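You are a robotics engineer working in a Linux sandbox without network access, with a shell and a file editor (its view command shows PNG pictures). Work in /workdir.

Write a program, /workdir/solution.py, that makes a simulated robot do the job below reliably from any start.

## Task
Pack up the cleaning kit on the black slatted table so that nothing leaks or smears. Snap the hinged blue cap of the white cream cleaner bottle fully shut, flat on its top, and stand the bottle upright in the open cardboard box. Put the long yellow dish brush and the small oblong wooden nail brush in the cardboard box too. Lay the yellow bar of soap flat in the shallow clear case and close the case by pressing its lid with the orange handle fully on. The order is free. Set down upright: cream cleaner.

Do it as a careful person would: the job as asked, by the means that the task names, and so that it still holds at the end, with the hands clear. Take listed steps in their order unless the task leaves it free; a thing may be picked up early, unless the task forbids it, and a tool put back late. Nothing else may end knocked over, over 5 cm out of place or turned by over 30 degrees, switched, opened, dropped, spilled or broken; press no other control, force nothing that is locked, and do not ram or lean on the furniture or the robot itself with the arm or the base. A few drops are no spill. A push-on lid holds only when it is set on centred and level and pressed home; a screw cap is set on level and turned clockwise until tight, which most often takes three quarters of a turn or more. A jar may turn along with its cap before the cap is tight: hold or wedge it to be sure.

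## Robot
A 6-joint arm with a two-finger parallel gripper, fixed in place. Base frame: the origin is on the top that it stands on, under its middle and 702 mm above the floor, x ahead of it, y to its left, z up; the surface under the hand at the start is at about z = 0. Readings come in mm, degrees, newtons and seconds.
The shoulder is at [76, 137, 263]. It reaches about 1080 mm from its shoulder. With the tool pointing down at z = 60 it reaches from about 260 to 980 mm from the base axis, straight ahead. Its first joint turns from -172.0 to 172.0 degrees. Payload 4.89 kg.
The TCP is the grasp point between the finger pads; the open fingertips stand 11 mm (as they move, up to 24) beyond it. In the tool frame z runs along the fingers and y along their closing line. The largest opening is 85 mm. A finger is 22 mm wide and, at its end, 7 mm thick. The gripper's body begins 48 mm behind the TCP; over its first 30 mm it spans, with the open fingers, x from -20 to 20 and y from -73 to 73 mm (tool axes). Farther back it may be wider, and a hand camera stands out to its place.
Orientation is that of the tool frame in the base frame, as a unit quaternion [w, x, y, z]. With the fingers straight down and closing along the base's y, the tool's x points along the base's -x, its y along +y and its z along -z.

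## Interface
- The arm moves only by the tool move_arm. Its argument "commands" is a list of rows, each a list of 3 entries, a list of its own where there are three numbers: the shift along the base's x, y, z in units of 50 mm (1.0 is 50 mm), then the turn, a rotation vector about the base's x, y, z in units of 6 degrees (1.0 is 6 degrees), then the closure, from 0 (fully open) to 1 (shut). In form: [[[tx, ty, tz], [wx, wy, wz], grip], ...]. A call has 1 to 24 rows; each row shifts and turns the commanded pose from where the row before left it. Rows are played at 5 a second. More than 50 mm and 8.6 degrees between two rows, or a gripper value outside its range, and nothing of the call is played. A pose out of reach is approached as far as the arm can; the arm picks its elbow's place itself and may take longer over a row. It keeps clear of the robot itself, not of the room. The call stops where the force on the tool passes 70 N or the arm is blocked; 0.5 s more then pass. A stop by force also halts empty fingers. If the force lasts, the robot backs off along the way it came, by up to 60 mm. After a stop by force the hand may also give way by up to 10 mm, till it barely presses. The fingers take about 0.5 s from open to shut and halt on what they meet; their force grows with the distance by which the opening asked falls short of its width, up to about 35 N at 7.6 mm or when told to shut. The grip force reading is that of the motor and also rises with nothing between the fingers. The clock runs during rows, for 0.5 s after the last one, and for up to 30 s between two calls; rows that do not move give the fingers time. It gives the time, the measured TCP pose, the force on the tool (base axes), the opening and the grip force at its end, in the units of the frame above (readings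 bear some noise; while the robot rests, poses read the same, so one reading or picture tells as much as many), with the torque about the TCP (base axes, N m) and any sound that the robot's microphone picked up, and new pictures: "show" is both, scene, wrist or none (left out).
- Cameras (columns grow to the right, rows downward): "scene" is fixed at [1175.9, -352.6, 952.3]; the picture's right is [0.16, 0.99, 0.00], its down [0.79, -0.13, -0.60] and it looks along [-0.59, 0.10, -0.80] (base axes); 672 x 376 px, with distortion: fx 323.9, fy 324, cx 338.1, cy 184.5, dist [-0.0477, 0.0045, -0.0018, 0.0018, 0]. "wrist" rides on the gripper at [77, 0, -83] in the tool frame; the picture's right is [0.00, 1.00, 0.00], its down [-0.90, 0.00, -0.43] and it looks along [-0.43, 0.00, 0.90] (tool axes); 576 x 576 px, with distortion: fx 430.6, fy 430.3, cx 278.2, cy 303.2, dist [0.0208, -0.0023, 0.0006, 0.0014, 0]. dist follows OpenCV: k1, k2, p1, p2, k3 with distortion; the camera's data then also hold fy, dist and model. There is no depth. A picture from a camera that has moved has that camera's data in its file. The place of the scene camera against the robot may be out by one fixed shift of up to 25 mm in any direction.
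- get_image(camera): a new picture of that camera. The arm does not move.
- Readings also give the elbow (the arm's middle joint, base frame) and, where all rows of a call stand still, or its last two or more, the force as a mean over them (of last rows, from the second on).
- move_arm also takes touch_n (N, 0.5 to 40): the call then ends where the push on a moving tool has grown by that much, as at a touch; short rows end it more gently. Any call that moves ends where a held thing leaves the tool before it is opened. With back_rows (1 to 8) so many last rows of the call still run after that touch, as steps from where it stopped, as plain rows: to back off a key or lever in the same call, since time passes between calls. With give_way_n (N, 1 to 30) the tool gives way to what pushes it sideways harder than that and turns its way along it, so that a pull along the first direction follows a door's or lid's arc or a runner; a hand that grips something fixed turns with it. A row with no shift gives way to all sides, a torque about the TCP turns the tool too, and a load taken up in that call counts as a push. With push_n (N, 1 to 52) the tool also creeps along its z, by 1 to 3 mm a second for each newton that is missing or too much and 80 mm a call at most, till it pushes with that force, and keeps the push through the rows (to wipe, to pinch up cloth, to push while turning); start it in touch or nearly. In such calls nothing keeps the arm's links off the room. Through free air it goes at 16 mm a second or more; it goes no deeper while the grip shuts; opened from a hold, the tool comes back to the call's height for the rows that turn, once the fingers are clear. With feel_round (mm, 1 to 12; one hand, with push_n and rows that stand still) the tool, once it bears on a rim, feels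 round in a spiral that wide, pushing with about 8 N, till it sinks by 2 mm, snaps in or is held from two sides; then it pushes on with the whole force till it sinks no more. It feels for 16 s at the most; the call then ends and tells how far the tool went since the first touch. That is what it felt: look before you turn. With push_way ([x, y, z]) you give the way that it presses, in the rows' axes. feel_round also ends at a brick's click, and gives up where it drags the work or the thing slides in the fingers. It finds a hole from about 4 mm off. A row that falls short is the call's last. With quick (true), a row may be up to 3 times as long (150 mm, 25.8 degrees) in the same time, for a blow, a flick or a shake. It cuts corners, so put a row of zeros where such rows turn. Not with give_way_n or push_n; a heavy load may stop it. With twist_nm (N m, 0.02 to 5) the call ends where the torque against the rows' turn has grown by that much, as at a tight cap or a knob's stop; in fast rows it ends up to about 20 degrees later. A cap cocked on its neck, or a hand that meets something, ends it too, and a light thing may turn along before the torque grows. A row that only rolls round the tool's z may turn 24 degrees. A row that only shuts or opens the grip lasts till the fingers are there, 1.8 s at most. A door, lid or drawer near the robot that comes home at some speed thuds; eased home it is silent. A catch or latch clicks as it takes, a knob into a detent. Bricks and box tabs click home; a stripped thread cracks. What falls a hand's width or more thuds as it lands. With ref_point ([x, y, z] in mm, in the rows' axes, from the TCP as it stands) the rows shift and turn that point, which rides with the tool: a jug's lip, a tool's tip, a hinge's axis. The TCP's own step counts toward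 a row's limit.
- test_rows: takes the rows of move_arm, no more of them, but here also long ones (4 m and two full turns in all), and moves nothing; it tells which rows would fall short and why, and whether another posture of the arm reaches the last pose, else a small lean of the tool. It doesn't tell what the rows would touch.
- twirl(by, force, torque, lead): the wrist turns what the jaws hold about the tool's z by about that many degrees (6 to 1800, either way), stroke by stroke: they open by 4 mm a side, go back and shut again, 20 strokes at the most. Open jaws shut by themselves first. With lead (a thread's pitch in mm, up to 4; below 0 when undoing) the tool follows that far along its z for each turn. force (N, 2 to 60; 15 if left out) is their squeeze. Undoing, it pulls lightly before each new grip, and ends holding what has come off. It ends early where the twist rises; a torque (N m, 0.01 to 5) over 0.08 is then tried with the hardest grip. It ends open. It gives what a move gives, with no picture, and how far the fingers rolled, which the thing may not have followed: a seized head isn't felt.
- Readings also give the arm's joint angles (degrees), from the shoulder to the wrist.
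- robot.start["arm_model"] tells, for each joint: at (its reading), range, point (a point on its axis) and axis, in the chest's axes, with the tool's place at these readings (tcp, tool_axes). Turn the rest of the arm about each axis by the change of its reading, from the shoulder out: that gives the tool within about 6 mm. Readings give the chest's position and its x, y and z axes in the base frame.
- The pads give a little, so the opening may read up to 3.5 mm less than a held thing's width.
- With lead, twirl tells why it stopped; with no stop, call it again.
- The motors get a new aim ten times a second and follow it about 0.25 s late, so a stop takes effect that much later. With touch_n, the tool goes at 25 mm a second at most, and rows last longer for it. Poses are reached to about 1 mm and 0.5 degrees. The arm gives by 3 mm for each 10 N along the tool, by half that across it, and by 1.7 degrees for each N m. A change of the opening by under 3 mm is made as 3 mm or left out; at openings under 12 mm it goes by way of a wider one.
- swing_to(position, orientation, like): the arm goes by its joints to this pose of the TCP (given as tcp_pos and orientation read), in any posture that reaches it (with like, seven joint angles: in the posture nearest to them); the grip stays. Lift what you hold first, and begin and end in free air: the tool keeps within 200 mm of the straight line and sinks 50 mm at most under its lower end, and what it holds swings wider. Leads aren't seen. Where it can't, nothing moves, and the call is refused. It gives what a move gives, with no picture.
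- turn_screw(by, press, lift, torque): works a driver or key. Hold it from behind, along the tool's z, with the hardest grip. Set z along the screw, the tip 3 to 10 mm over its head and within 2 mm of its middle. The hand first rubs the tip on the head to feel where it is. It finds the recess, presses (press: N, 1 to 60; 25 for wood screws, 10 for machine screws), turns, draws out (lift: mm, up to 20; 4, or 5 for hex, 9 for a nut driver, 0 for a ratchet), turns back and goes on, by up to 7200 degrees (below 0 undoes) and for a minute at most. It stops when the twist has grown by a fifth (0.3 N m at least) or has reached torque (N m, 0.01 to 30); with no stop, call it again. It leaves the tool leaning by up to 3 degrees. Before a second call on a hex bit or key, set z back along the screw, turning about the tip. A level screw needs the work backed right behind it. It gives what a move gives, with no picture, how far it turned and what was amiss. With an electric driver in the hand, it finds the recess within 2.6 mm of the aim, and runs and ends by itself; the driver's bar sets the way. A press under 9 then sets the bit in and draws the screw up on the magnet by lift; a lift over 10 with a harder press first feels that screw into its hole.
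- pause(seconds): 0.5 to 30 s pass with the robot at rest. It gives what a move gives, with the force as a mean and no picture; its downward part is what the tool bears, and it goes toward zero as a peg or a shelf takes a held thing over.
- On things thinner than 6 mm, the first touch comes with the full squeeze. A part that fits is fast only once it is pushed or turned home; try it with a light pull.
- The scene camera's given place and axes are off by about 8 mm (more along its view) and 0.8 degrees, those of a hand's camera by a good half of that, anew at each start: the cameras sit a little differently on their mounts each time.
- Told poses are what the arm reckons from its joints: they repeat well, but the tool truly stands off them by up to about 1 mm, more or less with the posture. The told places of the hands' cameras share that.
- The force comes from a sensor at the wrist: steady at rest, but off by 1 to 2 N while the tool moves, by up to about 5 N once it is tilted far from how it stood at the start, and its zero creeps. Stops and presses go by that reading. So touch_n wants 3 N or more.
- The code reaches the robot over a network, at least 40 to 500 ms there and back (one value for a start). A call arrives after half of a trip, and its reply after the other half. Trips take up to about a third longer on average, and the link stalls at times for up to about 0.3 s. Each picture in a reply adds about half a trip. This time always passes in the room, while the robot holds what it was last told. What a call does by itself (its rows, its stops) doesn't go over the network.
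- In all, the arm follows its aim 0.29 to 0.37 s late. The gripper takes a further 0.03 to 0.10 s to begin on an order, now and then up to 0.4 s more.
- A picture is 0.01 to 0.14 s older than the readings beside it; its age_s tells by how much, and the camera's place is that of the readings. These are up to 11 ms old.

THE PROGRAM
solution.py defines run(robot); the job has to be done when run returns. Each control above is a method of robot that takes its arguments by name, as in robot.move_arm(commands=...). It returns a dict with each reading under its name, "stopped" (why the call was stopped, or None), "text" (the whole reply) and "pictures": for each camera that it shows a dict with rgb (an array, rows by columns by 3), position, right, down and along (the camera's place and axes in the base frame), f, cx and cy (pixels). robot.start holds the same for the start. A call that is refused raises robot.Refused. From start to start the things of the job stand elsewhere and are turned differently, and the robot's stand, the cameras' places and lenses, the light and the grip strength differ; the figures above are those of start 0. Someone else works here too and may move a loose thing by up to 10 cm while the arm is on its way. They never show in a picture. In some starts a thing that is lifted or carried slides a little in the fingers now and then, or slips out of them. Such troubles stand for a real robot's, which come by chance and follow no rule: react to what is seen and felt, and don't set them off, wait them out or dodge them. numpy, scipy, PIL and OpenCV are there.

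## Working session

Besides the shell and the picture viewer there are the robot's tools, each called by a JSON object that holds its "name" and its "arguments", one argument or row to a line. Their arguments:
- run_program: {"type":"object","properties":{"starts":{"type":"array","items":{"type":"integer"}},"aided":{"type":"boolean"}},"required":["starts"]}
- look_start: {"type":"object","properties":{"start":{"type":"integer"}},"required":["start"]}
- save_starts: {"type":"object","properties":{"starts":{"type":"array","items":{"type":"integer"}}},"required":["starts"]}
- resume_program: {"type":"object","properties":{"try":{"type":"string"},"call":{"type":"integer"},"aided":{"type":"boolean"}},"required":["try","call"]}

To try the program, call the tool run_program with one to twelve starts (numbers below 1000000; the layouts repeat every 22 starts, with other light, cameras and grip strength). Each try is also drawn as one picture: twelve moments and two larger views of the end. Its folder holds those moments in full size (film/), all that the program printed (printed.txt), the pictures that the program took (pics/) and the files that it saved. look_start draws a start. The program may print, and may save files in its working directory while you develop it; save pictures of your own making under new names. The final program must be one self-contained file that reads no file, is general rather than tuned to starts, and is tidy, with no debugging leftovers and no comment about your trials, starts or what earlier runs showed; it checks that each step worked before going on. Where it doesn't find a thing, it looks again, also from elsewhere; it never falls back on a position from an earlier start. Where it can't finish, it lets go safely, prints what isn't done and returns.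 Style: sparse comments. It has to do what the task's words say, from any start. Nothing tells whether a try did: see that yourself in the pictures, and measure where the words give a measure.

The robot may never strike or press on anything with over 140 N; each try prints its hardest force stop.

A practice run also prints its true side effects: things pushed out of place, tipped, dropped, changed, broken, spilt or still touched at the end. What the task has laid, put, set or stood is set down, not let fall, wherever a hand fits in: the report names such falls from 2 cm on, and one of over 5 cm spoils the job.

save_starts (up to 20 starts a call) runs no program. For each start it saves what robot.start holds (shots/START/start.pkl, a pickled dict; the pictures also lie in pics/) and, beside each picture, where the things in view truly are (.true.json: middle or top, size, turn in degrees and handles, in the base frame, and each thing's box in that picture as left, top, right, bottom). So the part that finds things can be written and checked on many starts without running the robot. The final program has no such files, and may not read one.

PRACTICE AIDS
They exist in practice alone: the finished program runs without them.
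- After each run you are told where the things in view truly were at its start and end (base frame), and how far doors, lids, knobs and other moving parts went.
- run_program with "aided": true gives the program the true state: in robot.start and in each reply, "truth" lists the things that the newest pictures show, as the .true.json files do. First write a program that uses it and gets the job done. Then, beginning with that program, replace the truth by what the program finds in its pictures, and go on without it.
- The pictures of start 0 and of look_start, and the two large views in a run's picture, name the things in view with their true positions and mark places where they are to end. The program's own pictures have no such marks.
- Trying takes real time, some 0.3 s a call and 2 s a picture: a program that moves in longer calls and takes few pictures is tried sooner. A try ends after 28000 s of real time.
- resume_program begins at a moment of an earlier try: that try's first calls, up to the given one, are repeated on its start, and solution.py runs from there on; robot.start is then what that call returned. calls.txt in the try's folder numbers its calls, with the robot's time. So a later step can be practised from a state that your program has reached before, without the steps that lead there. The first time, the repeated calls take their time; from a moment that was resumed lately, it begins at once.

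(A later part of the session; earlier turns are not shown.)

```bash
cd /workdir/w; cat dev.py drop.py lg.py off.py data.py t_plan.py
```

```text
# ================= development hooks
import pickle, time as _time, os as _os, zlib as _zlib
np.set_printoptions(precision=1, suppress=True, linewidth=200)
_T, _LOG, _OUT = {}, [], open('dev.txt', 'w')
_N = {'soap': 'bar of soap', 'bottle': 'cream cleaner', 'box': 'dispatch carton', 'case': 'clear case', 'lid': 'clear case lid'}
def _p(*a): print(*a, file=_OUT, flush=True)
def _s(s): return 'None' if s is None else '(%.1f %.1f %.1f y%.1f p%.0f r%.0f sw%.0f s%.2f)' % (s.x, s.y, s.z, s.yaw, s.pitch, s.roll, s.swing, s.score)
def _t(n):
    t = _T.get(_N.get(n, n))
    if not t: return ''
    return 'T%s y%s t%s' % (t['centre'], t.get('yaw'), t.get('tilt')) + (' piv%s h%s' % (_T['case handle']['pivot'], _T['case handle']['now']) if n == 'lid' and 'case handle' in _T else '') + (' cap%s' % _T['cream cleaner flip lid']['now'] if n == 'bottle' and 'cream cleaner flip lid' in _T else '')
def _e(n, s):
    t = _T.get(_N.get(n, n))
    if not t or s is None: return ''
    return 'err%s' % (s.placed([0, 0, {'soap': 15, 'nail brush': 17, 'dish brush': 20, 'bottle': 103, 'box': 65, 'case': 17, 'lid': -7}[n]]) - t['centre'])
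_calls = [0]
_read = Arm.read
def _r(self, reply):
    _read(self, reply); _calls[0] += 1
    for t in reply.get('truth') or []:
        if 'centre' in t:
            o = _T.get(t['name'])
            if o and 'handle' not in t['name'] and 'flip' not in t['name'] and np.linalg.norm(np.subtract(o['centre'], t['centre'])) > 3 and not (_J and _J[0].hold and _N.get(_J[0].hold.name, _J[0].hold.name) == t['name']):
                _p('      moved', t['name'], o['centre'], '->', t['centre'], o.get('yaw'), t.get('yaw'), 't', t.get('tilt'), 'tcp', self.point)
            _T[t['name']] = t
    heard = [l for l in reply['text'].split('\n') if l.startswith('heard')]
    if heard or (reply['stopped'] and 'changed' not in reply['stopped']): _p('      #%d' % (_calls[0] - 1), heard, (reply['stopped'] or '')[:60], self.point, 'open', self.opening)
Arm.read = _r
_J = []
def _wrap(cls, name, fmt):
    f = getattr(cls, name)
    def g(self, *a, **k):
        if cls is not Arm and not _J: _J.append(self)
        try: r = f(self, *a, **k)
        except Setback as e:
            _p('  !! #%d' % (_calls[0] - 1), name, [x for x in a if isinstance(x, str)], e); raise
        m = fmt(self, r, *a)
        if m: _p('#%d t%.0f' % (_calls[0] - 1, (self if cls is Arm else self.arm).reply['time_s']), name, m)
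        return r
    setattr(cls, name, g)
_wrap(Worker, 'take_stock', lambda s, r: str(s.eye.mount) + ' ' + ' '.join('%s %.2f' % (n, v.score) for n, v in s.known.items()))
_wrap(Worker, 'search', lambda s, r, n, v, *a: len(v) < 2 and '%s %s %s %s' % (n, _s(r), _e(n, r), _t(n) if r is None else ''))
_wrap(Worker, 'search_anyhow', lambda s, r, n, v, *a: '%s %s %s %s' % (n, _s(r), _e(n, r), _t(n)))
_fs = fit_shape; _last = [None]
def fit_shape(*a, **k): _last[0] = _fs(*a, **k); return _last[0]
_wrap(Worker, 'still_there', lambda s, r, n, *a: '%s %s d=%s dyaw %.1f s%.2f %s' % (n, bool(r), s.known[n].local(_last[0].point)[:2], wrap(_last[0].yaw - s.known[n].yaw), _last[0].score, _e(n, s.known[n])))
_wrap(Worker, 'grasp', lambda s, r, n, p, o: '%s open %.1f pose %s local %s' % (n, s.arm.opening, s.arm.pose, s.known[n].local(s.arm.point)))
_wrap(Worker, 'pick', lambda s, r, n: '')
_wrap(Worker, 'bring', lambda s, r: '%s held %s %s' % (r, _e(s.hold.name, s.known[s.hold.name]), _t(s.hold.name)))
_wrap(Worker, 'target_moved', lambda s, r, v: r and 'MOVED')
_wrap(Worker, 'lower', lambda s, r, *a: '%.1f' % r)
_wrap(Worker, 'put_back', lambda s, r, *a: 'ok')
_wrap(Job, 'pack', lambda s, r, n: '%s DONE %s' % (n, _t(n)))
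_wrap(Job, 'shut_cap', lambda s, r: 'DONE height %.1f %s' % (s.cap_height, _t('bottle')))
_wrap(Job, 'seat_lid', lambda s, r, p, aim: '%s aim %s %s case %s' % (r, aim[:2], _t('lid'), _t('case')))
_wrap(Job, 'close_case', lambda s, r: 'DONE %s' % _t('lid'))
_wrap(Arm, 'press', lambda s, r, *a: 'snapped %s z %.1f' % (s.snapped(), s.point[2]))
_fh = find_held_lid
def find_held_lid(v, spot, tool):
    r = _fh(v, spot, tool); _p('   held lid', _s(r), 'assumed', spot.point, 'tcp z %.1f' % tool.z, _t('lid')); return r
_pic = Worker.picture
def _picture(self):
    v = _pic(self); r = dict(self.arm.reply); c = dict(r['pictures']['wrist']); c['rgb'] = cv2.imencode('.png', c['rgb'])[1]
    r['pictures'] = {'wrist': c}; r.pop('wrist', None)
    r.update(call=_calls[0] - 1, T=dict(_T), known={n: dict(vars(s)) for n, s in self.known.items()}, held=self.hold and self.hold.name, mount=self.eye.mount.copy(), gain=self.eye.gain.copy())
    _LOG.append(r); return v
Worker.picture = _picture
_run = run
def run(robot):
    t = _time.process_time()
    try: _run(robot)
    finally:
        pickle.dump(_LOG, open('log.pkl', 'wb')); _p('cpu %.0f pictures %d' % (_time.process_time() - t, len(_LOG)))
# ---- deliberate drops
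_rng = [None]; _left = {'nail brush': 1, 'dish brush': 1, 'bottle': 1, 'soap': 1, 'lid': 1}; _armed = [None]
_bring = Worker.bring
def _b(self):
    n = self.hold.name
    if _rng[0] is None: _rng[0] = np.random.default_rng(int(abs(self.eye.mount).sum() * 1e4))
    if _left.get(n): _left[n] -= 1; _armed[0] = _rng[0].uniform(0.1, 0.97)
    try: return _bring(self)
    finally: _armed[0] = None
Worker.bring = _b
_play = Arm.play
def _pl(self, steps, show='none', **o):
    if _armed[0] is not None and self.loaded and len(steps) > 4:
        k = max(1, min(int(_armed[0] * len(steps)), len(steps) - 2)); f = _armed[0]; _armed[0] = None
        row = lambda s, c: [[float(v) / 50 for v in s[:3]], [float(v) / 6 for v in s[3:]], c]
        c = float(np.interp(self.opening + 3.5, [0, 17.2, 25.6, 37.9, 60.1, 85.3], [1, 0.8, 0.7, 0.55, 0.3, 0]))
        rows = [row(s, 1.0) for s in steps[:k]] + [row(s, c) for s in steps[k:k + 2]] + [row(np.zeros(6), c)] * 4 + [row(np.zeros(6), 1.0)] * 3
        if len(rows) > 24: self.read(self.robot.move_arm(commands=rows[:-24])); rows = rows[-24:]
        self.read(self.robot.move_arm(commands=rows)); _p('  == DROP at %.2f' % f, self.point, self.opening)
        if self.opening > 3: _p('  == still held')
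        raise Setback('dropped on purpose')
    return _play(self, steps, show, **o)
Arm.play = _pl
import pickle, cv2, numpy as np, sys
def load(d):
    L = pickle.load(open(f'/workdir/runs/{d}/log.pkl','rb'))
    for r in L:
        r['pictures']['wrist']['rgb'] = cv2.imdecode(r['pictures']['wrist']['rgb'], 1)
    return L
def sheet(ims, out, cols=3, size=480):
    ims=[cv2.resize(i,(size,size),interpolation=cv2.INTER_AREA) for i in ims]
    while len(ims)%cols: ims.append(np.zeros_like(ims[0]))
    cv2.imwrite(out, np.vstack([np.hstack(ims[k:k+cols]) for k in range(0,len(ims),cols)])[...,::-1])
if __name__=='__main__':
    L=load(sys.argv[1]); a,b=int(sys.argv[2]),int(sys.argv[3]); ims=[]
    for r in L:
        if a<=r['call']<=b:
            im=r['pictures']['wrist']['rgb'].copy(); cv2.putText(im,'#%d'%r['call'],(5,25),0,0.8,(0,255,0),2); ims.append(im)
    sheet(ims,'/workdir/w/sheet.png',int(sys.argv[4]) if len(sys.argv)>4 else 3, int(sys.argv[5]) if len(sys.argv)>5 else 480)
import importlib.util, sys, glob, os, numpy as np, cv2, lg
src=''.join(open('/workdir/w/p%d.py'%k).read() for k in range(1,6))
import types
S=types.ModuleType('S'); sys.modules['S']=S; exec(compile(src,'S','exec'),S.__dict__)
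N={'soap':'bar of soap','bottle':'cream cleaner','box':'dispatch carton','case':'clear case','lid':'clear case lid'}
def view(r):
    e=S.Eye(); e.mount=r['mount']; e.gain=r['gain']; return S.View(r,e)
def known(r): return {n:S.Spot(**{k:v for k,v in d.items() if k!='width'}) for n,d in r['known'].items()}
def truth(r,n): return r['T'].get(N.get(n,n))
def dirs(pat): return [os.path.basename(os.path.dirname(p)) for p in sorted(glob.glob('/workdir/runs/%s/log.pkl'%pat))]
np.set_printoptions(precision=1,suppress=True,linewidth=200)
import pickle,glob,cv2,numpy as np
def runs(): return sorted(glob.glob('/workdir/runs/012_*')+glob.glob('/workdir/runs/013_*'),key=lambda s:int(s.split('start')[-1]))
def load(d):
    L=pickle.load(open(d+'/log.pkl','rb'))
    for r in L:
        c=r['pictures']['wrist']; c['rgb']=cv2.imdecode(c['rgb'],1)
    return L
for f in ('p1','p2','p3','p4'): exec(open(f+'.py').read())
import os; V=os.environ.get('V')
import json,glob,time,sys
np.set_printoptions(precision=0,suppress=True,linewidth=200)
def layout(i):
    T={}
    for f in glob.glob(f'/workdir/shots/{i}/pics/*scene.true.json'):
        j=json.load(open(f)); j=j if isinstance(j,list) else j['things']
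        for t in j:
            if 'centre' in t and t['name'] not in T: T[t['name']]=t
    S=lambda n:Spot(*T[n]['centre'][:2],T[n]['yaw'])
    K={'box':S('dispatch carton'),'case':S('clear case'),'soap':S('bar of soap'),'nail brush':S('nail brush'),'dish brush':S('dish brush'),'bottle':S('cream cleaner')}
    K['bottle'].yaw=bearing(np.subtract(T['cream cleaner']['centre'],T['cream cleaner flip lid']['pivot'])); K['bottle'].swing=0
    K['lid']=Spot(*{1:(602,-543),3:(602,-543),9:(567,-649),11:(708,-649),13:(708,-649),14:(708,-649),19:(708,-649),17:(638,-578)}.get(i,(567,-579)),-45,14,roll=-4)
    return K
def blocks(K,skip): return STAND+[b for n,s in K.items() if n not in skip for b in blocks_of(n,s)]
if __name__=='__main__':
  for i in map(int,sys.argv[1:]):
    K=layout(i); t=time.time(); print('layout',i,'box',K['box'].point[:2],K['box'].yaw,'shoulder in box',K['box'].local(SHOULDER)[:2])
    for n in ('nail brush','dish brush','bottle','soap','lid'):
        H=HANDLING[n]
        B=blocks(K,[n]+(['case','soap'] if n=='lid' else []))
        try: g,o=plan_grasp(n,K[n],K,B,[])
        except Setback: print('  NO PLAN',n); continue
        h=Hold(n,K[n],g); p,w=best_place(h,places(n,K,B),B,g); s=h.spot(p); tg=K[H.target]
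        way,room=route(shifted(g,[0,0,40]),shifted(p,[0,0,H.rise]),np.vstack([hand_balls(H.width),h.balls()]),blocks(K,[n]),H.carried+h.point[2])
        r1,r2,r3=room_above(g,hand_balls(o),B,(0,30,60,90))[0],room_above(p,hand_balls(H.width+12),B,(0,40,80))[0],gaps(s.placed(H.balls[:,:3])[None],H.balls[:,3],B).min()
        if V and n!='lid' and n!='soap' or min(r1,r2)<10 or (r3<10 or room<11) and n!='lid' or abs(g[4])>11 or abs(h.point[0]-H.grips[0][0])>5 or o!=H.opening: print('  %-10s'%n,'along %4.0f lean %4.0f open %d'%(h.point[0],g[4],o),'room %3.0f %3.0f'%(r1,r2),'thing %3.0f'%r3,'at',tg.local(s.point)[:2],round(wrap(s.yaw-tg.yaw)),round(s.roll),'turn',round(p[3]-g[3]),'route %3.0f z %3.0f'%(room,max(q[2] for q in way)))
        K[n]=s
    print('   %.1fs'%(time.time()-t))
```

```bash
cd /workdir/runs; grep -v "still_there.*True" 021_start12/dev.txt | grep -v "moved flat brush" | cut -c1-220 | head -120
```

```text
#10 t40 take_stock [-2.  -1.5  4.6  0.2  0.4  0.5] box 0.85 bottle 0.94 lid 0.88 soap 0.86 dish brush 0.91 nail brush 0.81 case 0.80
#11 t49 search bottle (497.8 17.3 0.0 y-41.4 p-0 r-0 sw109 s0.98) err[-0.2  0.3  0. ] 
      #23 ['heard: click']  [501.1  14.1 238.9] open 0.0
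#26 t80 press snapped True z 238.9
#29 t87 search bottle (497.6 17.2 0.0 y139.5 p-0 r-0 sw0 s0.89) err[-0.4  0.2  0. ] 
#29 t87 shut_cap DONE height 7.8 T[498.0, 17.0, 103.0] y48.0 t0 cap-0.0
#30 t91 search box (882.3 -69.9 0.0 y124.8 p-0 r-0 sw0 s0.97) err[1.3 4.1 0. ] 
#31 t95 search nail brush (487.4 -287.1 0.0 y9.6 p0 r0 sw0 s0.96) err[-0.6 -0.1  0. ] 
#40 t118 grasp nail brush open 35.6 pose [ 486.9 -287.7   27.7    9.2    0.2    0. ] local [-0.6 -0.5 27.7]
      moved dispatch carton [881.0, -74.0, 65.0] -> [890.0, -68.0, 65.0] -55.0 -53.0 t 0 tcp [ 831.  -197.   216.5]
      #43 ['heard: thud']  [ 831.  -197.   216.5] open 0.0
  == DROP at 0.77 [ 831.  -197.   216.5] 0.0
  !! #43 bring [] dropped on purpose
  !! #43 pack ['nail brush'] dropped on purpose
#51 t145 search box (890.0 -64.0 0.0 y127.5 p-0 r-0 sw0 s0.91) err[-0.  4.  0.] 
#54 t155 search_anyhow nail brush (764.5 -179.2 30.6 y125.6 p1 r107 sw0 s0.98) err[-14.2 -10.8   7.6] T[792.0, -159.0, 18.0] y126.0 t90
  !! #54 pick ['nail brush'] there is no room to move the nail brush
  !! #54 pack ['nail brush'] there is no room to move the nail brush
#63 t171 search box (891.3 -65.1 0.0 y-52.7 p-0 r-0 sw0 s0.89) err[1.3 2.9 0. ] 
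#66 t180 search_anyhow nail brush (766.1 -179.9 27.3 y126.7 p-2 r105 sw0 s0.99) err[-12.8 -11.    4.9] T[792.0, -159.0, 18.0] y126.0 t90
  !! #66 pick ['nail brush'] there is no room to move the nail brush
  !! #66 pack ['nail brush'] there is no room to move the nail brush
#75 t196 search box (890.9 -65.0 0.0 y-52.6 p-0 r-0 sw0 s0.91) err[0.9 3.  0. ] 
#76 t201 search dish brush (399.5 -419.2 0.0 y156.6 p0 r0 sw0 s0.91) err[ 1.5 -0.2  0. ] 
#86 t224 grasp dish brush open 18.5 pose [ 390.1 -415.1   31.8  -23.4    0.2   -0.3] local [10.3 -0.1 31.8]
      moved nail brush [792.0, -159.0, 18.0] -> [801.0, -168.0, 18.0] 126.0 125.0 t 90 tcp [ 839.5 -134.7  231.8]
      moved clear case [742.0, -318.0, 17.0] -> [739.0, -323.0, 17.0] -45.0 -42.0 t 0 tcp [ 839.5 -134.7  231.8]
      #89 ['heard: thud']  [ 839.5 -134.7  231.8] open 0.0
  == DROP at 0.80 [ 839.5 -134.7  231.8] 0.0
  !! #89 bring [] dropped on purpose
  !! #89 pack ['dish brush'] dropped on purpose
#96 t249 search box (889.9 -62.9 0.0 y127.4 p-0 r-0 sw0 s0.88) err[-0.1  4.1  0. ] 
#99 t260 search_anyhow dish brush (769.1 -241.3 30.8 y142.5 p-7 r157 sw0 s0.72) err[-1.9 -5.6  0.5] T[774.0, -228.0, 12.0] y133.0 t142
#102 t272 search_anyhow dish brush (762.2 -252.3 8.5 y-47.9 p0 r-78 sw0 s0.75) err[  2.7 -11.2   0.5] T[774.0, -228.0, 12.0] y133.0 t142
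#105 t284 search_anyhow dish brush (764.3 -252.2 3.5 y-48.0 p-1 r-75 sw0 s0.72) err[  4.6 -11.2  -3.3] T[774.0, -228.0, 12.0] y133.0 t142
  !! #105 pick ['dish brush'] there is no room to move the dish brush
  !! #105 pack ['dish brush'] there is no room to move the dish brush
#114 t301 search box (891.1 -64.5 0.0 y-52.8 p-0 r-0 sw0 s0.91) err[1.1 2.5 0. ] 
#117 t310 search_anyhow dish brush (763.8 -252.2 6.8 y-47.8 p0 r-78 sw0 s0.74) err[  4.3 -11.1  -1.1] T[774.0, -228.0, 12.0] y133.0 t142
  !! #117 pick ['dish brush'] there is no room to move the dish brush
  !! #117 pack ['dish brush'] there is no room to move the dish brush
#126 t326 search box (891.5 -64.6 0.0 y-52.6 p-0 r-0 sw0 s0.90) err[1.5 2.4 0. ] 
#127 t330 search bottle (498.7 16.7 0.0 y137.1 p-0 r-0 sw0 s0.89) err[ 0.7 -0.3  0. ] 
#136 t349 grasp bottle open 39.6 pose [498.6  16.5 209.3 137.1   0.4   0.2] local [ -0.1   0.2 209.3]
      #138 ['heard: thud']  [528.9  12.3 379.3] open 0.0
  == DROP at 0.30 [528.9  12.3 379.3] 0.0
  !! #138 bring [] dropped on purpose
  !! #138 pack ['bottle'] dropped on purpose
#145 t368 search box (891.1 -64.1 0.0 y-52.8 p-0 r-0 sw0 s0.89) err[1.1 2.9 0. ] 
#148 t378 search_anyhow bottle (470.1 -14.8 39.2 y-39.5 p7 r88 sw0 s0.70) err[-1.  -1.5  4.3] T[406.0, -93.0, 39.0] y-43.0 t90 cap-0.0
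#152 t396 search_anyhow bottle (469.5 -17.7 44.9 y-40.1 p7 r90 sw0 s0.80) err[-2.9 -3.4  5.3] T[406.0, -93.0, 39.0] y-43.0 t90 cap-0.0
#155 t409 search_anyhow bottle (468.8 -14.6 34.3 y-40.1 p11 r84 sw0 s0.61) err[-1.7 -1.3  5.1] T[406.0, -93.0, 39.0] y-43.0 t90 cap-0.0
#163 t430 grasp bottle open 39.2 pose [ 341.1 -172.9   57.9 -129.1   44.9    0. ] local [ -0.5   4.  204.7]
#168 t452 bring [ 860.7  -69.   210.6 -101.4  -39.5    0. ] held err[1.2 6.1 0.4] T[859.0, -79.0, 268.0] y70.0 t4 cap-0.0
#171 t462 lower 2.2
      moved cream cleaner [863.0, -79.0, 110.0] -> [864.0, -73.0, 109.0] 64.0 62.0 t 0 tcp [860.9 -68.9 243.4]
#177 t472 pack bottle DONE T[864.0, -73.0, 109.0] y62.0 t0 cap-0.0
#179 t478 search case None  T[739.0, -323.0, 17.0] y-42.0 t0
#182 t486 search_anyhow case (738.2 -322.9 0.0 y138.2 p0 r0 sw0 s0.91) err[-0.8  0.1  0. ] T[739.0, -323.0, 17.0] y-42.0 t0
#183 t489 search soap (400.4 -220.9 0.0 y84.5 p0 r0 sw0 s0.95) err[-0.6 -0.9  0. ] 
#193 t513 grasp soap open 54.3 pose [ 399.7 -220.5   27.4   84.2    0.2   -0. ] local [ 0.3  0.7 27.4]
      moved clear case [739.0, -323.0, 17.0] -> [749.0, -385.0, 17.0] -42.0 -42.0 t 0 tcp [ 564.3 -282.4   97.1]
  == DROP at 0.38 [ 564.3 -282.4   97.1] 0.0
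  !! #195 bring [] dropped on purpose
  !! #195 pack ['soap'] dropped on purpose
#202 t532 search case (749.6 -384.9 0.0 y138.0 p0 r0 sw0 s0.95) err[0.6 0.1 0. ] 
#203 t535 search case None  T[749.0, -385.0, 17.0] y-42.0 t0
#206 t544 search_anyhow case (748.9 -385.2 0.0 y138.1 p0 r0 sw0 s0.90) err[-0.1 -0.2  0. ] T[749.0, -385.0, 17.0] y-42.0 t0
#209 t553 search_anyhow soap (509.2 -263.2 2.5 y-87.4 p1 r10 sw0 s1.00) err[-0.4 -1.5  2.3] T[507.0, -262.0, 15.0] y92.0 t0
#215 t569 grasp soap open 54.8 pose [ 504.5 -263.7   29.   -87.6    0.9    9.8] local [-0.1 -0.1 26.9]
#217 t575 bring [ 748.8 -385.2   30.9  -72.2    0.2   -0.1] held err[ 1.4 -1.8  2.9] T[748.0, -384.0, 62.0] y108.0 t10
#219 t580 lower 2.4
#225 t590 pack soap DONE T[746.0, -384.0, 19.0] y108.0 t0
#227 t611 search case (706.2 -346.5 0.0 y137.9 p0 r0 sw0 s0.28) err[-42.8  38.5   0. ] 
#228 t613 search case (749.2 -384.6 0.0 y138.1 p0 r0 sw0 s0.66) err[0.2 0.4 0. ] 
#229 t616 search case (706.1 -346.2 0.0 y137.9 p0 r0 sw0 s0.29) err[-42.9  38.8   0. ] 
#232 t624 search_anyhow case (748.8 -384.5 0.0 y138.0 p0 r0 sw0 s0.88) err[-0.2  0.5  0. ] T[749.0, -385.0, 17.0] y-42.0 t0
#233 t629 search soap (746.1 -385.4 4.0 y108.5 p0 r0 sw0 s0.97) err[ 0.1 -1.4  0. ] 
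#236 t641 search lid (637.6 -579.1 14.0 y-45.0 p-0 r-4 sw0 s0.95) err[1.3 0.6 0. ] 
#247 t666 grasp lid open 9.9 pose [ 619.8 -597.    35.9  -45.1   -0.    -4. ] local [  0.1 -26.7  20.1]
  == DROP at 0.22 [ 625.  -590.2  114.5] 0.0
  !! #249 bring [] dropped on purpose
  !! #249 close_case [] dropped on purpose
#259 t695 search_anyhow lid (635.2 -581.6 15.2 y-45.3 p-0 r0 sw3 s0.89) err[2.2 1.4 1.2] T[633.0, -583.0, 7.0] y-46.0 t4 piv[634.0, -581.0, 14.0] h-0.0
#269 t716 grasp lid open 9.9 pose [ 616.9 -600.7   37.1  -45.    -0.2    0.3] local [  0.8 -26.3  22.1]
#273 t725 lower 0.3
#276 t730 put_back ok
#278 t740 search case (706.4 -346.5 0.0 y137.8 p0 r0 sw0 s0.33) err[-42.6  38.5   0. ] 
#279 t743 search case (748.9 -384.7 0.0 y138.0 p0 r0 sw0 s0.71) err[-0.1  0.3  0. ] 
#280 t746 search case (706.2 -346.2 0.0 y137.8 p0 r0 sw0 s0.31) err[-42.8  38.8   0. ] 
#283 t754 search_anyhow case (749.0 -384.8 0.0 y137.9 p0 r0 sw0 s0.86) err[-0.   0.2  0. ] T[749.0, -385.0, 17.0] y-42.0 t0
#284 t759 search soap (745.9 -385.3 4.0 y108.5 p0 r0 sw0 s0.98) err[-0.1 -1.3  0. ] 
#287 t771 search lid (636.4 -579.2 14.0 y-44.8 p-0 r-4 sw0 s0.95) err[2.  0.5 0. ] 
#299 t797 grasp lid open 9.9 pose [ 619.3 -596.7   36.1  -45.     0.1   -4.3] local [  0.3 -25.9  20.3]
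#301 t803 bring [ 731.9 -404.4   63.3  -42.1    0.1   -0.3] held err[ 1.7  2.2 -0.4] T[748.0, -387.0, 81.0] y-42.0 t0 piv[749.0, -385.0, 88.0] h3.2
   held lid (749.6 -384.9 43.4 y-42.2 p-0 r0 sw0 s0.97) assumed [ 749.3 -384.7   43.4] tcp z 63.6 T[748.0, -387.0, 36.0] y-42.0 t0 piv[749.0, -385.0, 44.0] h3.0
      #314 ['heard: snap']  [ 732.4 -404.5   61.2] open 9.9
#317 t831 press snapped True z 61.7
#317 t831 seat_lid True aim [ 749.  -384.9] T[747.0, -387.0, 35.0] y-42.0 t0 piv[749.0, -385.0, 42.0] h1.8 case T[749.0, -385.0, 17.0] y-42.0 t0
#320 t836 close_case DONE T[748.0, -387.0, 35.0] y-42.0 t0 piv[749.0, -385.0, 42.0] h1.8
#322 t842 search bottle (864.7 -73.5 6.0 y152.0 p-0 r-0 sw0 s0.93) err[ 0.7 -0.5  0. ] 
#331 t864 search bottle (864.5 -73.4 6.0 y155.0 p-0 r-0 sw0 s0.92) err[ 0.5 -0.4  0. ] 
#331 t864 shut_cap DONE height 8.2 T[864.0, -73.0, 109.0] y62.0 t0 cap-0.0
#332 t867 search box (890.2 -64.0 0.0 y127.1 p-0 r-0 sw0 s0.87) err[0.2 3.  0. ] 
#335 t875 search_anyhow nail brush (772.1 -186.4 34.0 y124.6 p-1 r102 sw0 s0.97) err[-15.2  -8.9  12.6] T[801.0, -168.0, 18.0] y125.0 t90
  !! #335 pick ['nail brush'] there is no room to move the nail brush
  !! #335 pack ['nail brush'] there is no room to move the nail brush
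#344 t891 search box (890.4 -63.5 0.0 y127.1 p-0 r-0 sw0 s0.85) err[0.4 3.5 0. ] 
#347 t900 search_anyhow nail brush (815.6 -156.6 20.8 y-55.1 p-6 r78 sw0 s0.97) err[0.8 2.2 6.4] T[801.0, -168.0, 18.0] y125.0 t90
  !! #347 pick ['nail brush'] there is no room to move the nail brush
  !! #347 pack ['nail brush'] there is no room to move the nail brush
#356 t916 search box (890.4 -63.6 0.0 y127.3 p-0 r-0 sw0 s0.87) err[0.4 3.4 0. ] 
#359 t926 search_anyhow nail brush (772.5 -186.8 31.7 y124.6 p2 r108 sw0 s0.97) err[-15.1  -9.7   8.5] T[801.0, -168.0, 18.0] y125.0 t90
  !! #359 pick ['nail brush'] there is no room to move the nail brush
  !! #359 pack ['nail brush'] there is no room to move the nail brush
#368 t943 search box (891.0 -64.4 0.0 y-52.7 p-0 r-0 sw0 s0.88) err[1.  2.6 0. ] 
#371 t952 search_anyhow dish brush (764.2 -252.6 4.9 y-47.7 p0 r-77 sw0 s0.76) err[  4.7 -11.5  -2.6] T[774.0, -228.0, 12.0] y133.0 t142
  !! #371 pick ['dish brush'] there is no room to move the dish brush
  !! #371 pack ['dish brush'] there is no room to move the dish brush
#380 t969 search box (890.1 -64.2 0.0 y-52.4 p-0 r-0 sw0 s0.86) err[0.1 2.8 0. ] 
```

```bash
cd /workdir/runs; grep -v "still_there.*True" 021_start15/dev.txt | grep -v "moved flat brush" | cut -c1-220 | head -90; ls -la 021_start*/ 020*/ | head -80
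```

```text
#10 t38 take_stock [ 2.7 -2.  -6.4 -0.1  0.2  0.2] box 0.93 bottle 0.94 lid 0.93 soap 0.89 dish brush 0.77 nail brush 0.82 case 0.75
#11 t46 search bottle (436.1 11.3 0.0 y-97.8 p-0 r-0 sw110 s0.97) err[ 0.1 -0.7  0. ] 
      #20 ['heard: click']  [435.5   6.1 238.6] open 0.0
#23 t76 press snapped True z 238.6
#26 t82 search bottle (437.0 12.1 0.0 y81.1 p-0 r-0 sw0 s0.90) err[1.  0.1 0. ] 
#26 t82 shut_cap DONE height 7.5 T[436.0, 12.0, 103.0] y-9.0 t0 cap-0.0
#27 t85 search box (758.2 19.6 0.0 y136.1 p-0 r-0 sw0 s0.93) err[0.2 2.6 0. ] 
#28 t90 search nail brush (335.9 -418.0 0.0 y-78.1 p0 r0 sw0 s0.97) err[-0.1  0.   0. ] 
#37 t108 grasp nail brush open 35.5 pose [ 336.2 -417.4   28.4  -78.1    0.2   -0.1] local [-0.5  0.4 28.4]
      #40 ['heard: thud']  [ 655.4 -204.1  205.3] open 0.0
  == DROP at 0.60 [ 655.4 -204.1  205.3] 0.0
  !! #40 bring [] dropped on purpose
  !! #40 pack ['nail brush'] dropped on purpose
#47 t130 search box (758.2 19.9 0.0 y136.2 p-0 r-0 sw0 s0.91) err[0.2 2.9 0. ] 
#50 t138 search_anyhow nail brush (610.7 -269.3 8.2 y122.8 p0 r-18 sw0 s0.98) err[1.3 1.9 3.4] T[605.0, -274.0, 21.0] y-57.0 t0
      moved nail brush [605.0, -274.0, 21.0] -> [609.0, -271.0, 22.0] -57.0 -57.0 t 0 tcp [ 619.7 -292.6   35. ]
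      moved clear case [688.0, -299.0, 17.0] -> [693.0, -299.0, 17.0] 126.0 123.0 t 0 tcp [ 619.7 -292.6   35. ]
#60 t167 grasp nail brush open 40.3 pose [ 619.7 -292.6   35.   122.9   -0.    -0.3] local [-24.5  -3.5  27. ]
      moved clear case [693.0, -299.0, 17.0] -> [691.0, -301.0, 45.0] 123.0 123.0 t 8 tcp [ 619.9 -292.2   73.7]
      moved clear case [691.0, -301.0, 45.0] -> [697.0, -273.0, 199.0] 123.0 36.0 t 8 tcp [ 701.2 -202.1  227.9]
      moved clear case [697.0, -273.0, 199.0] -> [734.0, 7.0, 200.0] 36.0 -89.0 t 7 tcp [790.3 -37.4 227.6]
      moved clear case [734.0, 7.0, 200.0] -> [734.0, 7.0, 190.0] -89.0 -89.0 t 7 tcp [790.5 -37.6 218.1]
#64 t181 bring [790.6 -37.   33.5 -88.8  -0.2  -0.3] held err[ 1.  -0.1  3.6] T[790.0, -62.0, 204.0] y91.0 t1
      moved clear case [734.0, 7.0, 190.0] -> [732.0, 7.0, 147.0] -89.0 -89.0 t 0 tcp [790.7 -37.9 164.1]
#65 t185 lower 130.6
  !! #65 pack ['nail brush'] the nail brush came to bear 131 mm too high
      moved clear case [732.0, 7.0, 147.0] -> [339.0, -347.0, 179.0] -89.0 -80.0 t 8 tcp [ 400.5 -382.4  207.4]
      moved clear case [339.0, -347.0, 179.0] -> [267.0, -359.0, 54.0] -80.0 -78.0 t 8 tcp [ 330.5 -393.6   77.2]
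      moved clear case [267.0, -359.0, 54.0] -> [266.0, -360.0, 38.0] -78.0 -78.0 t 10 tcp [ 331.2 -394.8   49.8]
#69 t197 lower 22.3
      moved nail brush [335.0, -417.0, 34.0] -> [334.0, -420.0, 28.0] 102.0 102.0 t 8 tcp [ 331.7 -394.    50.2]
#75 t206 put_back ok
#84 t223 search box (757.8 19.3 0.0 y135.8 p-0 r-0 sw0 s0.96) err[-0.2  2.3  0. ] 
#85 t228 search nail brush (333.3 -422.6 0.0 y101.8 p0 r0 sw0 s0.95) err[  0.3  -1.6 -12. ] 
      moved nail brush [333.0, -421.0, 29.0] -> [331.0, -424.0, 29.0] 102.0 102.0 t 9 tcp [ 333.2 -423.5   35. ]
      moved clear case [265.0, -360.0, 36.0] -> [262.0, -361.0, 36.0] -78.0 -78.0 t 9 tcp [ 333.2 -423.5   35. ]
#95 t247 grasp nail brush open 40.0 pose [ 333.2 -423.5   35.   -78.2   -0.2   -0.4] local [-0.8  0.3 35. ]
      moved clear case [262.0, -361.0, 36.0] -> [263.0, -358.0, 49.0] -78.0 -78.0 t 13 tcp [ 333.  -422.3   55.3]
      #96 [] stopped in row 3: the held thing left the tool; the commande [ 333.  -422.3   55.3] open 38.7
  !! #96 pick ['nail brush'] stopped in row 3: the held thing left the tool; the commanded pose is now the measured one
  !! #96 pack ['nail brush'] stopped in row 3: the held thing left the tool; the commanded pose is now the measured one
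      moved clear case [263.0, -358.0, 48.0] -> [263.0, -359.0, 79.0] -78.0 -78.0 t 12 tcp [ 333.4 -423.8   85.1]
      moved clear case [263.0, -359.0, 79.0] -> [264.0, -359.0, 45.0] -78.0 -78.0 t 13 tcp [ 333.4 -423.8   50.3]
      moved clear case [264.0, -359.0, 45.0] -> [264.0, -360.0, 40.0] -78.0 -78.0 t 12 tcp [ 333.5 -424.2   44. ]
#100 t256 lower 9.0
      moved nail brush [332.0, -424.0, 37.0] -> [331.0, -426.0, 28.0] 102.0 101.0 t 8 tcp [ 333.7 -423.6   44.2]
      moved clear case [264.0, -359.0, 40.0] -> [262.0, -359.0, 37.0] -78.0 -79.0 t 8 tcp [ 333.7 -423.6   44.2]
#106 t266 put_back ok
#115 t282 search box (758.3 19.5 0.0 y136.1 p-0 r-0 sw0 s0.97) err[0.3 2.5 0. ] 
#116 t287 search dish brush (224.9 -249.9 0.0 y175.8 p0 r0 sw0 s0.87) err[0.9 0.1 0. ] 
  !! #119 grasp ['dish brush'] the fingers met something at the dish brush
  !! #119 pick ['dish brush'] the fingers met something at the dish brush
  !! #119 pack ['dish brush'] the fingers met something at the dish brush
#129 t317 search box (757.8 19.2 0.0 y135.6 p-0 r-0 sw0 s0.96) err[-0.2  2.2  0. ] 
#130 t322 search dish brush None  T[224.0, -249.0, 20.0] y176.0 t0
#133 t331 search_anyhow dish brush (100.7 -258.3 -45.8 y-15.9 p-69 r-96 sw0 s0.49) err[-116.1    9.3  -66.5] T[224.0, -249.0, 20.0] y176.0 t0
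#136 t347 search_anyhow dish brush (224.2 -252.8 1.7 y177.5 p-0 r11 sw0 s0.87) err[0.5 0.1 1.3] T[224.0, -249.0, 20.0] y176.0 t0
#140 t364 search_anyhow dish brush (225.2 -248.8 0.0 y176.5 p0 r0 sw0 s0.82) err[1.2 0.2 0. ] T[224.0, -249.0, 20.0] y176.0 t0
  !! #143 grasp ['dish brush'] the fingers met something at the dish brush
  !! #143 pick ['dish brush'] the fingers met something at the dish brush
  !! #143 pack ['dish brush'] the fingers met something at the dish brush
#153 t395 search box (758.3 19.1 0.0 y135.7 p-0 r-0 sw0 s0.96) err[0.3 2.1 0. ] 
#154 t400 search dish brush (225.2 -250.7 0.0 y176.0 p0 r0 sw0 s0.89) err[ 1.2 -0.7  0. ] 
  !! #157 grasp ['dish brush'] the fingers met something at the dish brush
  !! #157 pick ['dish brush'] the fingers met something at the dish brush
  !! #157 pack ['dish brush'] the fingers met something at the dish brush
#167 t430 search box (757.8 19.4 0.0 y135.8 p-0 r-0 sw0 s0.97) err[-0.2  2.4  0. ] 
#168 t433 search bottle (436.6 11.4 0.0 y81.7 p-0 r-0 sw0 s0.90) err[ 0.6 -0.6  0. ] 
#177 t452 grasp bottle open 39.7 pose [436.2  11.1 209.3  81.7  -0.1   0.3] local [ -0.3   0.3 209.3]
      #179 ['heard: thud']  [445.6  11.5 379.5] open 0.0
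  == DROP at 0.28 [445.6  11.5 379.5] 0.0
  !! #179 bring [] dropped on purpose
  !! #179 pack ['bottle'] dropped on purpose
#186 t469 search box (757.9 19.5 0.0 y-43.9 p-0 r-0 sw0 s0.90) err[-0.1  2.5  0. ] 
#189 t480 search_anyhow bottle (434.5 12.8 0.0 y76.8 p0 r0 sw0 s0.91) err[-0.5 -0.2  0. ] T[435.0, 13.0, 103.0] y-9.0 t0 cap-0.0
#198 t500 grasp bottle open 39.0 pose [434.7  12.8 208.8  76.9  -0.2  -0.1] local [  0.   -0.2 208.8]
#200 t507 bring [766.4  28.2 214.8  76.3  -0.2  -0.1] held err[-0.7 -1.1 -0.5] T[768.0, 29.0, 269.0] y-10.0 t0 cap0.5
#203 t518 lower 1.1
#209 t527 pack bottle DONE T[767.0, 29.0, 109.0] y-6.0 t0 cap0.0
#211 t533 search case None  T[261.0, -360.0, 36.0] y-79.0 t8
#214 t541 search_anyhow case None  T[261.0, -360.0, 36.0] y-79.0 t8
#217 t551 search_anyhow case None  T[261.0, -360.0, 36.0] y-79.0 t8
#227 t590 search_anyhow case None  T[261.0, -360.0, 36.0] y-79.0 t8
#235 t620 search_anyhow case None  T[261.0, -360.0, 36.0] y-79.0 t8
  !! #235 pack ['soap'] the case was not found
#244 t634 search case None  T[261.0, -360.0, 36.0] y-79.0 t8
#247 t643 search_anyhow case None  T[261.0, -360.0, 36.0] y-79.0 t8
#250 t654 search_anyhow case None  T[261.0, -360.0, 36.0] y-79.0 t8
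#260 t693 search_anyhow case None  T[261.0, -360.0, 36.0] y-79.0 t8
#268 t722 search_anyhow case None  T[261.0, -360.0, 36.0] y-79.0 t8
020_start0/:
total 23204
drwxr-xr-x  2 agent agent     4096 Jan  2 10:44 .
drwxr-xr-x 42 agent agent     4096 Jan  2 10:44 ..
-rw-r--r--  1 agent agent     3951 Jan  1  1970 calls.txt
-rw-r--r--  1 agent agent     6043 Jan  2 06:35 dev.txt
-rw-r--r--  1 agent agent  1299439 Jan  1  1970 film.png
-rw-r--r--  1 agent agent 22355315 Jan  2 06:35 log.pkl
-rw-r--r--  1 agent agent       98 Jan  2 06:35 printed.txt
-rw-r--r--  1 agent agent    77766 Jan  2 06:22 solution.py

020_start11/:
total 26868
drwxr-xr-x  2 agent agent     4096 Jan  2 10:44 .
drwxr-xr-x 42 agent agent     4096 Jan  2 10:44 ..
-rw-r--r--  1 agent agent     3576 Jan  1  1970 calls.txt
-rw-r--r--  1 agent agent     5315 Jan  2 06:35 dev.txt
-rw-r--r--  1 agent agent  1378222 Jan  1  1970 film.png
-rw-r--r--  1 agent agent 26028173 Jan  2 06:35 log.pkl
-rw-r--r--  1 agent agent       28 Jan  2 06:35 printed.txt
-rw-r--r--  1 agent agent    77766 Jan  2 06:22 solution.py

021_start1/:
total 13904
drwxr-xr-x  2 agent agent     4096 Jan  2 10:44 .
drwxr-xr-x 42 agent agent     4096 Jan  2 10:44 ..
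-rw-r--r--  1 agent agent     1779 Jan  1  1970 calls.txt
-rw-r--r--  1 agent agent     2823 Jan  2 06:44 dev.txt
-rw-r--r--  1 agent agent  1197096 Jan  1  1970 film.png
-rw-r--r--  1 agent agent 12932792 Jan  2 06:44 log.pkl
-rw-r--r--  1 agent agent     2175 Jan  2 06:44 printed.txt
-rw-r--r--  1 agent agent    79255 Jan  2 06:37 solution.py

021_start10/:
total 1404
drwxr-xr-x  2 agent agent    4096 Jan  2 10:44 .
drwxr-xr-x 42 agent agent    4096 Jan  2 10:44 ..
-rw-r--r--  1 agent agent   10256 Jan  1  1970 calls.txt
-rw-r--r--  1 agent agent   16548 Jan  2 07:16 dev.txt
-rw-r--r--  1 agent agent 1309797 Jan  1  1970 film.png
-rw-r--r--  1 agent agent     765 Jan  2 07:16 printed.txt
-rw-r--r--  1 agent agent   79255 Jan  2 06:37 solution.py

021_start12/:
total 1384
drwxr-xr-x  2 agent agent    4096 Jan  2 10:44 .
drwxr-xr-x 42 agent agent    4096 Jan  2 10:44 ..
-rw-r--r--  1 agent agent   10091 Jan  1  1970 calls.txt
-rw-r--r--  1 agent agent   15113 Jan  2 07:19 dev.txt
-rw-r--r--  1 agent agent 1292209 Jan  1  1970 film.png
-rw-r--r--  1 agent agent    1534 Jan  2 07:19 printed.txt
-rw-r--r--  1 agent agent   79255 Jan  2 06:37 solution.py

021_start15/:
total 1564
drwxr-xr-x  2 agent agent    4096 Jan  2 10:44 .
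drwxr-xr-x 42 agent agent    4096 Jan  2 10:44 ..
-rw-r--r--  1 agent agent   16758 Jan  1  1970 calls.txt
-rw-r--r--  1 agent agent   25068 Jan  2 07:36 dev.txt
-rw-r--r--  1 agent agent 1454130 Jan  1  1970 film.png
-rw-r--r--  1 agent agent    2184 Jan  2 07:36 printed.txt
-rw-r--r--  1 agent agent   79255 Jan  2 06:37 solution.py
```

```bash
cd /workdir/runs; grep -n "clear case \[" 021_start10/dev.txt | cut -c1-220; grep -v "still_there.*True" 021_start10/dev.txt | grep -v "moved flat brush" | cut -c1-200 | sed -n '52,110p'
```

```text
151:      moved clear case [720.0, -389.0, 17.0] -> [779.0, -301.0, 17.0] -41.0 -41.0 t 0 tcp [ 702.  -407.5  107.6]
  == DROP at 0.78 [ 713.  -382.9   99. ] 0.0
  !! #185 bring [] dropped on purpose
  !! #185 pack ['soap'] dropped on purpose
#192 t464 search case (719.5 -388.6 0.0 y139.2 p0 r0 sw0 s0.95) err[-0.5  0.4  0. ] 
#195 t472 search_anyhow soap (681.0 -355.4 5.0 y-79.9 p1 r9 sw0 s0.98) err[-1.3 -0.1  0.8] T[680.0, -356.0, 19.0] y-79.0 t0
#204 t490 grasp soap open 54.7 pose [ 676.9 -354.6   35.3  -81.7   -8.8    9.3] local [-2.1  0.9 30.5]
#206 t496 bring [ 718.5 -386.5   34.5  -40.9  -10.2    0.1] held err[-0.5  0.3  0.1] T[720.0, -389.0, 65.0] y-40.0 t12
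#208 t500 lower 3.6
      moved bar of soap [720.0, -389.0, 23.0] -> [721.0, -389.0, 19.0] -40.0 -40.0 t 11 tcp [ 718.8 -387.2   37.7]
#214 t510 pack soap DONE T[721.0, -389.0, 19.0] y-40.0 t11
#216 t526 search case (719.3 -388.4 0.0 y139.2 p0 r0 sw0 s0.96) err[-0.7  0.6  0. ] 
#217 t527 search soap (720.0 -388.3 4.0 y-39.4 p0 r0 sw0 s0.97) err[-1.   0.7  0. ] 
#220 t539 search lid (566.3 -578.2 14.0 y-45.1 p-0 r-4 sw0 s0.95) err[1.  1.5 0. ] 
#232 t562 grasp lid open 9.9 pose [ 549.2 -595.7   35.5  -45.1    0.1   -3.9] local [  0.3 -25.9  19.7]
  == DROP at 0.91 [ 702.3 -408.4  107.8] 0.0
  !! #234 bring [] dropped on purpose
  !! #234 close_case [] dropped on purpose
#243 t588 search_anyhow lid (719.6 -389.0 43.0 y-40.6 p1 r-0 sw1 s0.87) err[ 1.6  2.1 -0. ] T[718.0, -391.0, 36.0] y-41.0 t0 piv[720.0, -389.0, 44.0] h0.0
#253 t607 grasp lid open 9.9 pose [ 703.9 -409.    63.6  -40.6    0.8   -0.1] local [  0.9 -25.5  20.6]
#257 t617 lower -0.5
#260 t622 put_back ok
#262 t630 search case (719.3 -388.4 0.0 y139.2 p0 r0 sw0 s0.96) err[-0.7  0.6  0. ] 
#263 t633 search soap (720.1 -388.5 4.0 y-39.0 p0 r0 sw0 s0.97) err[-0.9  0.5  0. ] 
#266 t644 search lid (566.9 -578.3 14.0 y-45.3 p-0 r-4 sw0 s0.95) err[1.6 1.4 0. ] 
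#278 t668 grasp lid open 9.9 pose [ 549.6 -595.9   35.6  -45.3    0.    -4.1] local [  0.3 -26.2  19.8]
      #279 [] stopped in row 5: the held thing left the tool; the commande [ 549.6 -596.2   75.5] open 0.0
  !! #279 pick ['lid'] it slipped out of the fingers
  !! #279 close_case [] it slipped out of the fingers
#288 t688 search_anyhow lid (560.4 -578.8 14.3 y-47.3 p0 r0 sw14 s0.94) err[1.3 2.3 0.3] T[559.0, -581.0, 7.0] y-47.0 t4 piv[561.0, -579.0, 14.0] h10.6
#298 t707 grasp lid open 9.9 pose [ 541.4 -596.2   36.8  -47.5    0.5    0.4] local [ -0.2 -25.7  22.5]
      #299 [] stopped in row 5: the held thing left the tool; the commande [ 540.9 -595.9   74.6] open 0.0
  !! #299 pick ['lid'] it slipped out of the fingers
  !! #299 close_case [] it slipped out of the fingers
#306 t723 search bottle (689.3 25.0 6.0 y45.1 p-0 r-0 sw0 s0.92) err[-0.7 -0.   0. ] 
#315 t742 search bottle (689.2 24.8 6.0 y42.3 p-0 r-0 sw0 s0.92) err[-0.8 -0.2  0. ] 
#315 t742 shut_cap DONE height 7.9 T[690.0, 25.0, 109.0] y-45.0 t0 cap-0.0
#318 t752 search_anyhow lid (556.8 -582.2 14.9 y-47.7 p0 r0 sw37 s0.95) err[1.8 1.8 0.9] T[555.0, -584.0, 7.0] y-48.0 t4 piv[557.0, -582.0, 14.0] h32.4
#328 t771 grasp lid open 9.6 pose [ 541.7 -596.    36.4  -47.8    0.6   -0. ] local [ -0.1 -20.4  21.6]
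#332 t779 lower 0.9
#335 t784 put_back ok
#337 t794 search case (719.5 -388.4 0.0 y139.2 p0 r0 sw0 s0.96) err[-0.5  0.6  0. ] 
#338 t796 search soap (719.9 -388.4 4.0 y-39.1 p0 r0 sw0 s0.98) err[-1.1  0.6  0. ] 
#341 t808 search lid (570.5 -574.7 14.0 y-45.1 p-0 r-4 sw0 s0.80) err[4.2 3.9 0. ] 
#351 t829 grasp lid open 9.6 pose [ 552.5 -591.4   35.2  -45.     0.2   -4. ] local [ -0.9 -26.   19.4]
      moved bar of soap [721.0, -389.0, 19.0] -> [780.0, -301.0, 19.0] -40.0 -40.0 t 0 tcp [ 702.  -407.5  107.6]
      moved clear case [720.0, -389.0, 17.0] -> [779.0, -301.0, 17.0] -41.0 -41.0 t 0 tcp [ 702.  -407.5  107.6]
#353 t835 still_there soap False d=[ 66. -42.] dyaw -34.0 s0.00 err[-60.1 -87.4   0. ]
#353 t835 target_moved MOVED
  !! #353 bring [] the case is not where it was
  !! #353 close_case [] the case is not where it was
#356 t842 lower 25.5
#359 t846 put_back ok
#368 t863 search case (778.7 -301.1 0.0 y139.0 p0 r0 sw0 s0.97) err[-0.3 -0.1  0. ] 
#369 t865 search case (778.6 -300.9 0.0 y139.0 p0 r0 sw0 s0.94) err[-0.4  0.1  0. ] 
#370 t868 search soap (780.3 -299.2 0.0 y139.6 p0 r0 sw0 s0.93) err[ 0.3  1.8 -4. ] 
#371 t870 search soap (779.5 -300.6 4.0 y139.8 p0 r0 sw0 s0.96) err[-0.5  0.4  0. ] 
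#374 t882 search lid None  T[550.0, -595.0, 7.0] y-45.0 t4 piv[552.0, -593.0, 14.0] h87.3
#377 t890 search_anyhow lid (533.5 -601.8 52.0 y129.6 p13 r2 sw-35 s0.59) err[-15.6  -8.2  38.2] T[550.0, -595.0, 7.0] y-45.0 t4 piv[552.0, -593.0, 14.0] h87.3
#380 t896 still_there lid False d=[28.7  4.6] dyaw 6.1 s0.66 err[-15.6  -8.2  38.2]
```

```bash
cd /workdir/runs; cat 021_start1/dev.txt | cut -c1-200; ls -la 01[2-9]*/log.pkl; cd ../w; python lg.py 021_start1 45 75 3 480
```

```text
#10 t40 take_stock [ 2.6 -0.7  6.9  0.3  0.3  0.2] box 0.87 bottle 0.97 lid 0.89 soap 0.90 dish brush 0.91 nail brush 0.89 case 0.81
#11 t48 search bottle (522.6 -53.4 0.0 y-39.5 p-0 r-0 sw110 s0.97) err[0.6 0.6 0. ] 
#13 t52 still_there bottle True d=[-0.4 -1.1] dyaw 0.7 s0.96 err[0.6 0.6 0. ]
#15 t58 still_there bottle True d=[-0.3 -0.7] dyaw 0.8 s0.84 err[0.6 0.6 0. ]
      #20 ['heard: click']  [526.2 -57.5 239. ] open 0.0
#23 t76 press snapped True z 238.9
#26 t82 search bottle (522.4 -53.5 0.0 y142.6 p-0 r-0 sw0 s0.89) err[0.4 0.5 0. ] 
#26 t82 shut_cap DONE height 7.8 T[522.0, -54.0, 103.0] y50.0 t0 cap-0.0
#27 t86 search box (820.8 -9.1 0.0 y130.3 p-0 r-0 sw0 s0.96) err[0.8 4.9 0. ] 
#28 t89 search nail brush (534.6 -179.7 0.0 y-131.7 p0 r0 sw0 s0.98) err[0.6 0.3 0. ] 
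#31 t100 still_there nail brush True d=[ 1.  -0.6] dyaw 0.0 s0.99 err[0.6 0.3 0. ]
      moved nail brush [534.0, -180.0, 17.0] -> [585.0, -155.0, 17.0] 48.0 48.0 t 1 tcp [ 533.7 -182.2   48.9]
  !! #32 grasp ['nail brush'] the fingers met something at the nail brush
  !! #32 pick ['nail brush'] the fingers met something at the nail brush
  !! #32 pack ['nail brush'] the fingers met something at the nail brush
#42 t124 search box (821.2 -10.4 0.0 y-49.5 p-0 r-0 sw0 s0.97) err[1.2 3.6 0. ] 
#43 t127 search nail brush (584.5 -152.7 0.0 y-132.4 p0 r0 sw0 s0.98) err[0.5 1.3 0. ] 
#44 t130 search nail brush (584.2 -152.7 0.0 y-132.6 p0 r0 sw0 s0.97) err[0.2 1.3 0. ] 
#47 t141 still_there nail brush True d=[2.7 1.1] dyaw -0.2 s0.96 err[0.2 1.3 0. ]
#52 t151 still_there nail brush False d=[141.3 110.3] dyaw -126.2 s0.00 err[0.2 1.3 0. ]
  !! #52 grasp ['nail brush'] the nail brush is not where it was
  !! #52 pick ['nail brush'] the nail brush is not where it was
  !! #52 pack ['nail brush'] the nail brush is not where it was
#62 t169 search box (821.1 -9.5 0.0 y130.5 p-0 r-0 sw0 s0.96) err[1.1 4.5 0. ] 
#63 t173 search nail brush (584.3 -152.7 0.0 y-132.6 p0 r0 sw0 s0.99) err[0.3 1.3 0. ] 
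#65 t178 still_there nail brush True d=[2.5 1.1] dyaw 0.1 s0.96 err[0.3 1.3 0. ]
#70 t188 still_there nail brush False d=[113.  -93.5] dyaw -73.0 s0.00 err[0.3 1.3 0. ]
  !! #70 grasp ['nail brush'] the nail brush is not where it was
  !! #70 pick ['nail brush'] the nail brush is not where it was
  !! #70 pack ['nail brush'] the nail brush is not where it was
#80 t206 search box (821.1 -9.3 0.0 y130.5 p-0 r-0 sw0 s0.97) err[1.1 4.7 0. ] 
#81 t211 search dish brush (256.9 -231.7 0.0 y-45.3 p0 r0 sw0 s0.90) err[-0.1  0.3  0. ] 
#83 t218 still_there dish brush True d=[ 0.4 -0.2] dyaw 0.1 s0.99 err[-0.1  0.3  0. ]
#88 t228 still_there dish brush True d=[ 0.9 -0. ] dyaw -0.1 s0.99 err[-0.1  0.3  0. ]
#90 t232 grasp dish brush open 18.9 pose [ 263.4 -238.1   31.9  -45.3   -0.2   -0.2] local [ 9.1  0.2 31.9]
cpu 11 pictures 29
-rw-r--r-- 1 agent agent 10171995 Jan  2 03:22 012_start1/log.pkl
-rw-r--r-- 1 agent agent  8814217 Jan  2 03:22 012_start13/log.pkl
-rw-r--r-- 1 agent agent 12177620 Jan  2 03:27 013_start11/log.pkl
-rw-r--r-- 1 agent agent 10689762 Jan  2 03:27 013_start14/log.pkl
-rw-r--r-- 1 agent agent 10458585 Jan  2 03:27 013_start17/log.pkl
-rw-r--r-- 1 agent agent  9777056 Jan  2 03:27 013_start18/log.pkl
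-rw-r--r-- 1 agent agent 11084090 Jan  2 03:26 013_start19/log.pkl
-rw-r--r-- 1 agent agent 10798886 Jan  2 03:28 013_start2/log.pkl
-rw-r--r-- 1 agent agent  9699559 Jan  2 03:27 013_start3/log.pkl
-rw-r--r-- 1 agent agent 10812641 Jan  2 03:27 013_start5/log.pkl
-rw-r--r-- 1 agent agent 11504715 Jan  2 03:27 013_start8/log.pkl
-rw-r--r-- 1 agent agent 12644437 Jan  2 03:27 013_start9/log.pkl
-rw-r--r-- 1 agent agent  3957605 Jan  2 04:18 014_start0/log.pkl
-rw-r--r-- 1 agent agent 21553424 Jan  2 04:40 015_start0/log.pkl
-rw-r--r-- 1 agent agent 22834498 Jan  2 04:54 016_start1/log.pkl
-rw-r--r-- 1 agent agent 26169007 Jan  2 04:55 016_start3/log.pkl
-rw-r--r-- 1 agent agent 23992685 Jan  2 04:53 016_start6/log.pkl
-rw-r--r-- 1 agent agent 27699152 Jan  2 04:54 016_start7/log.pkl
```

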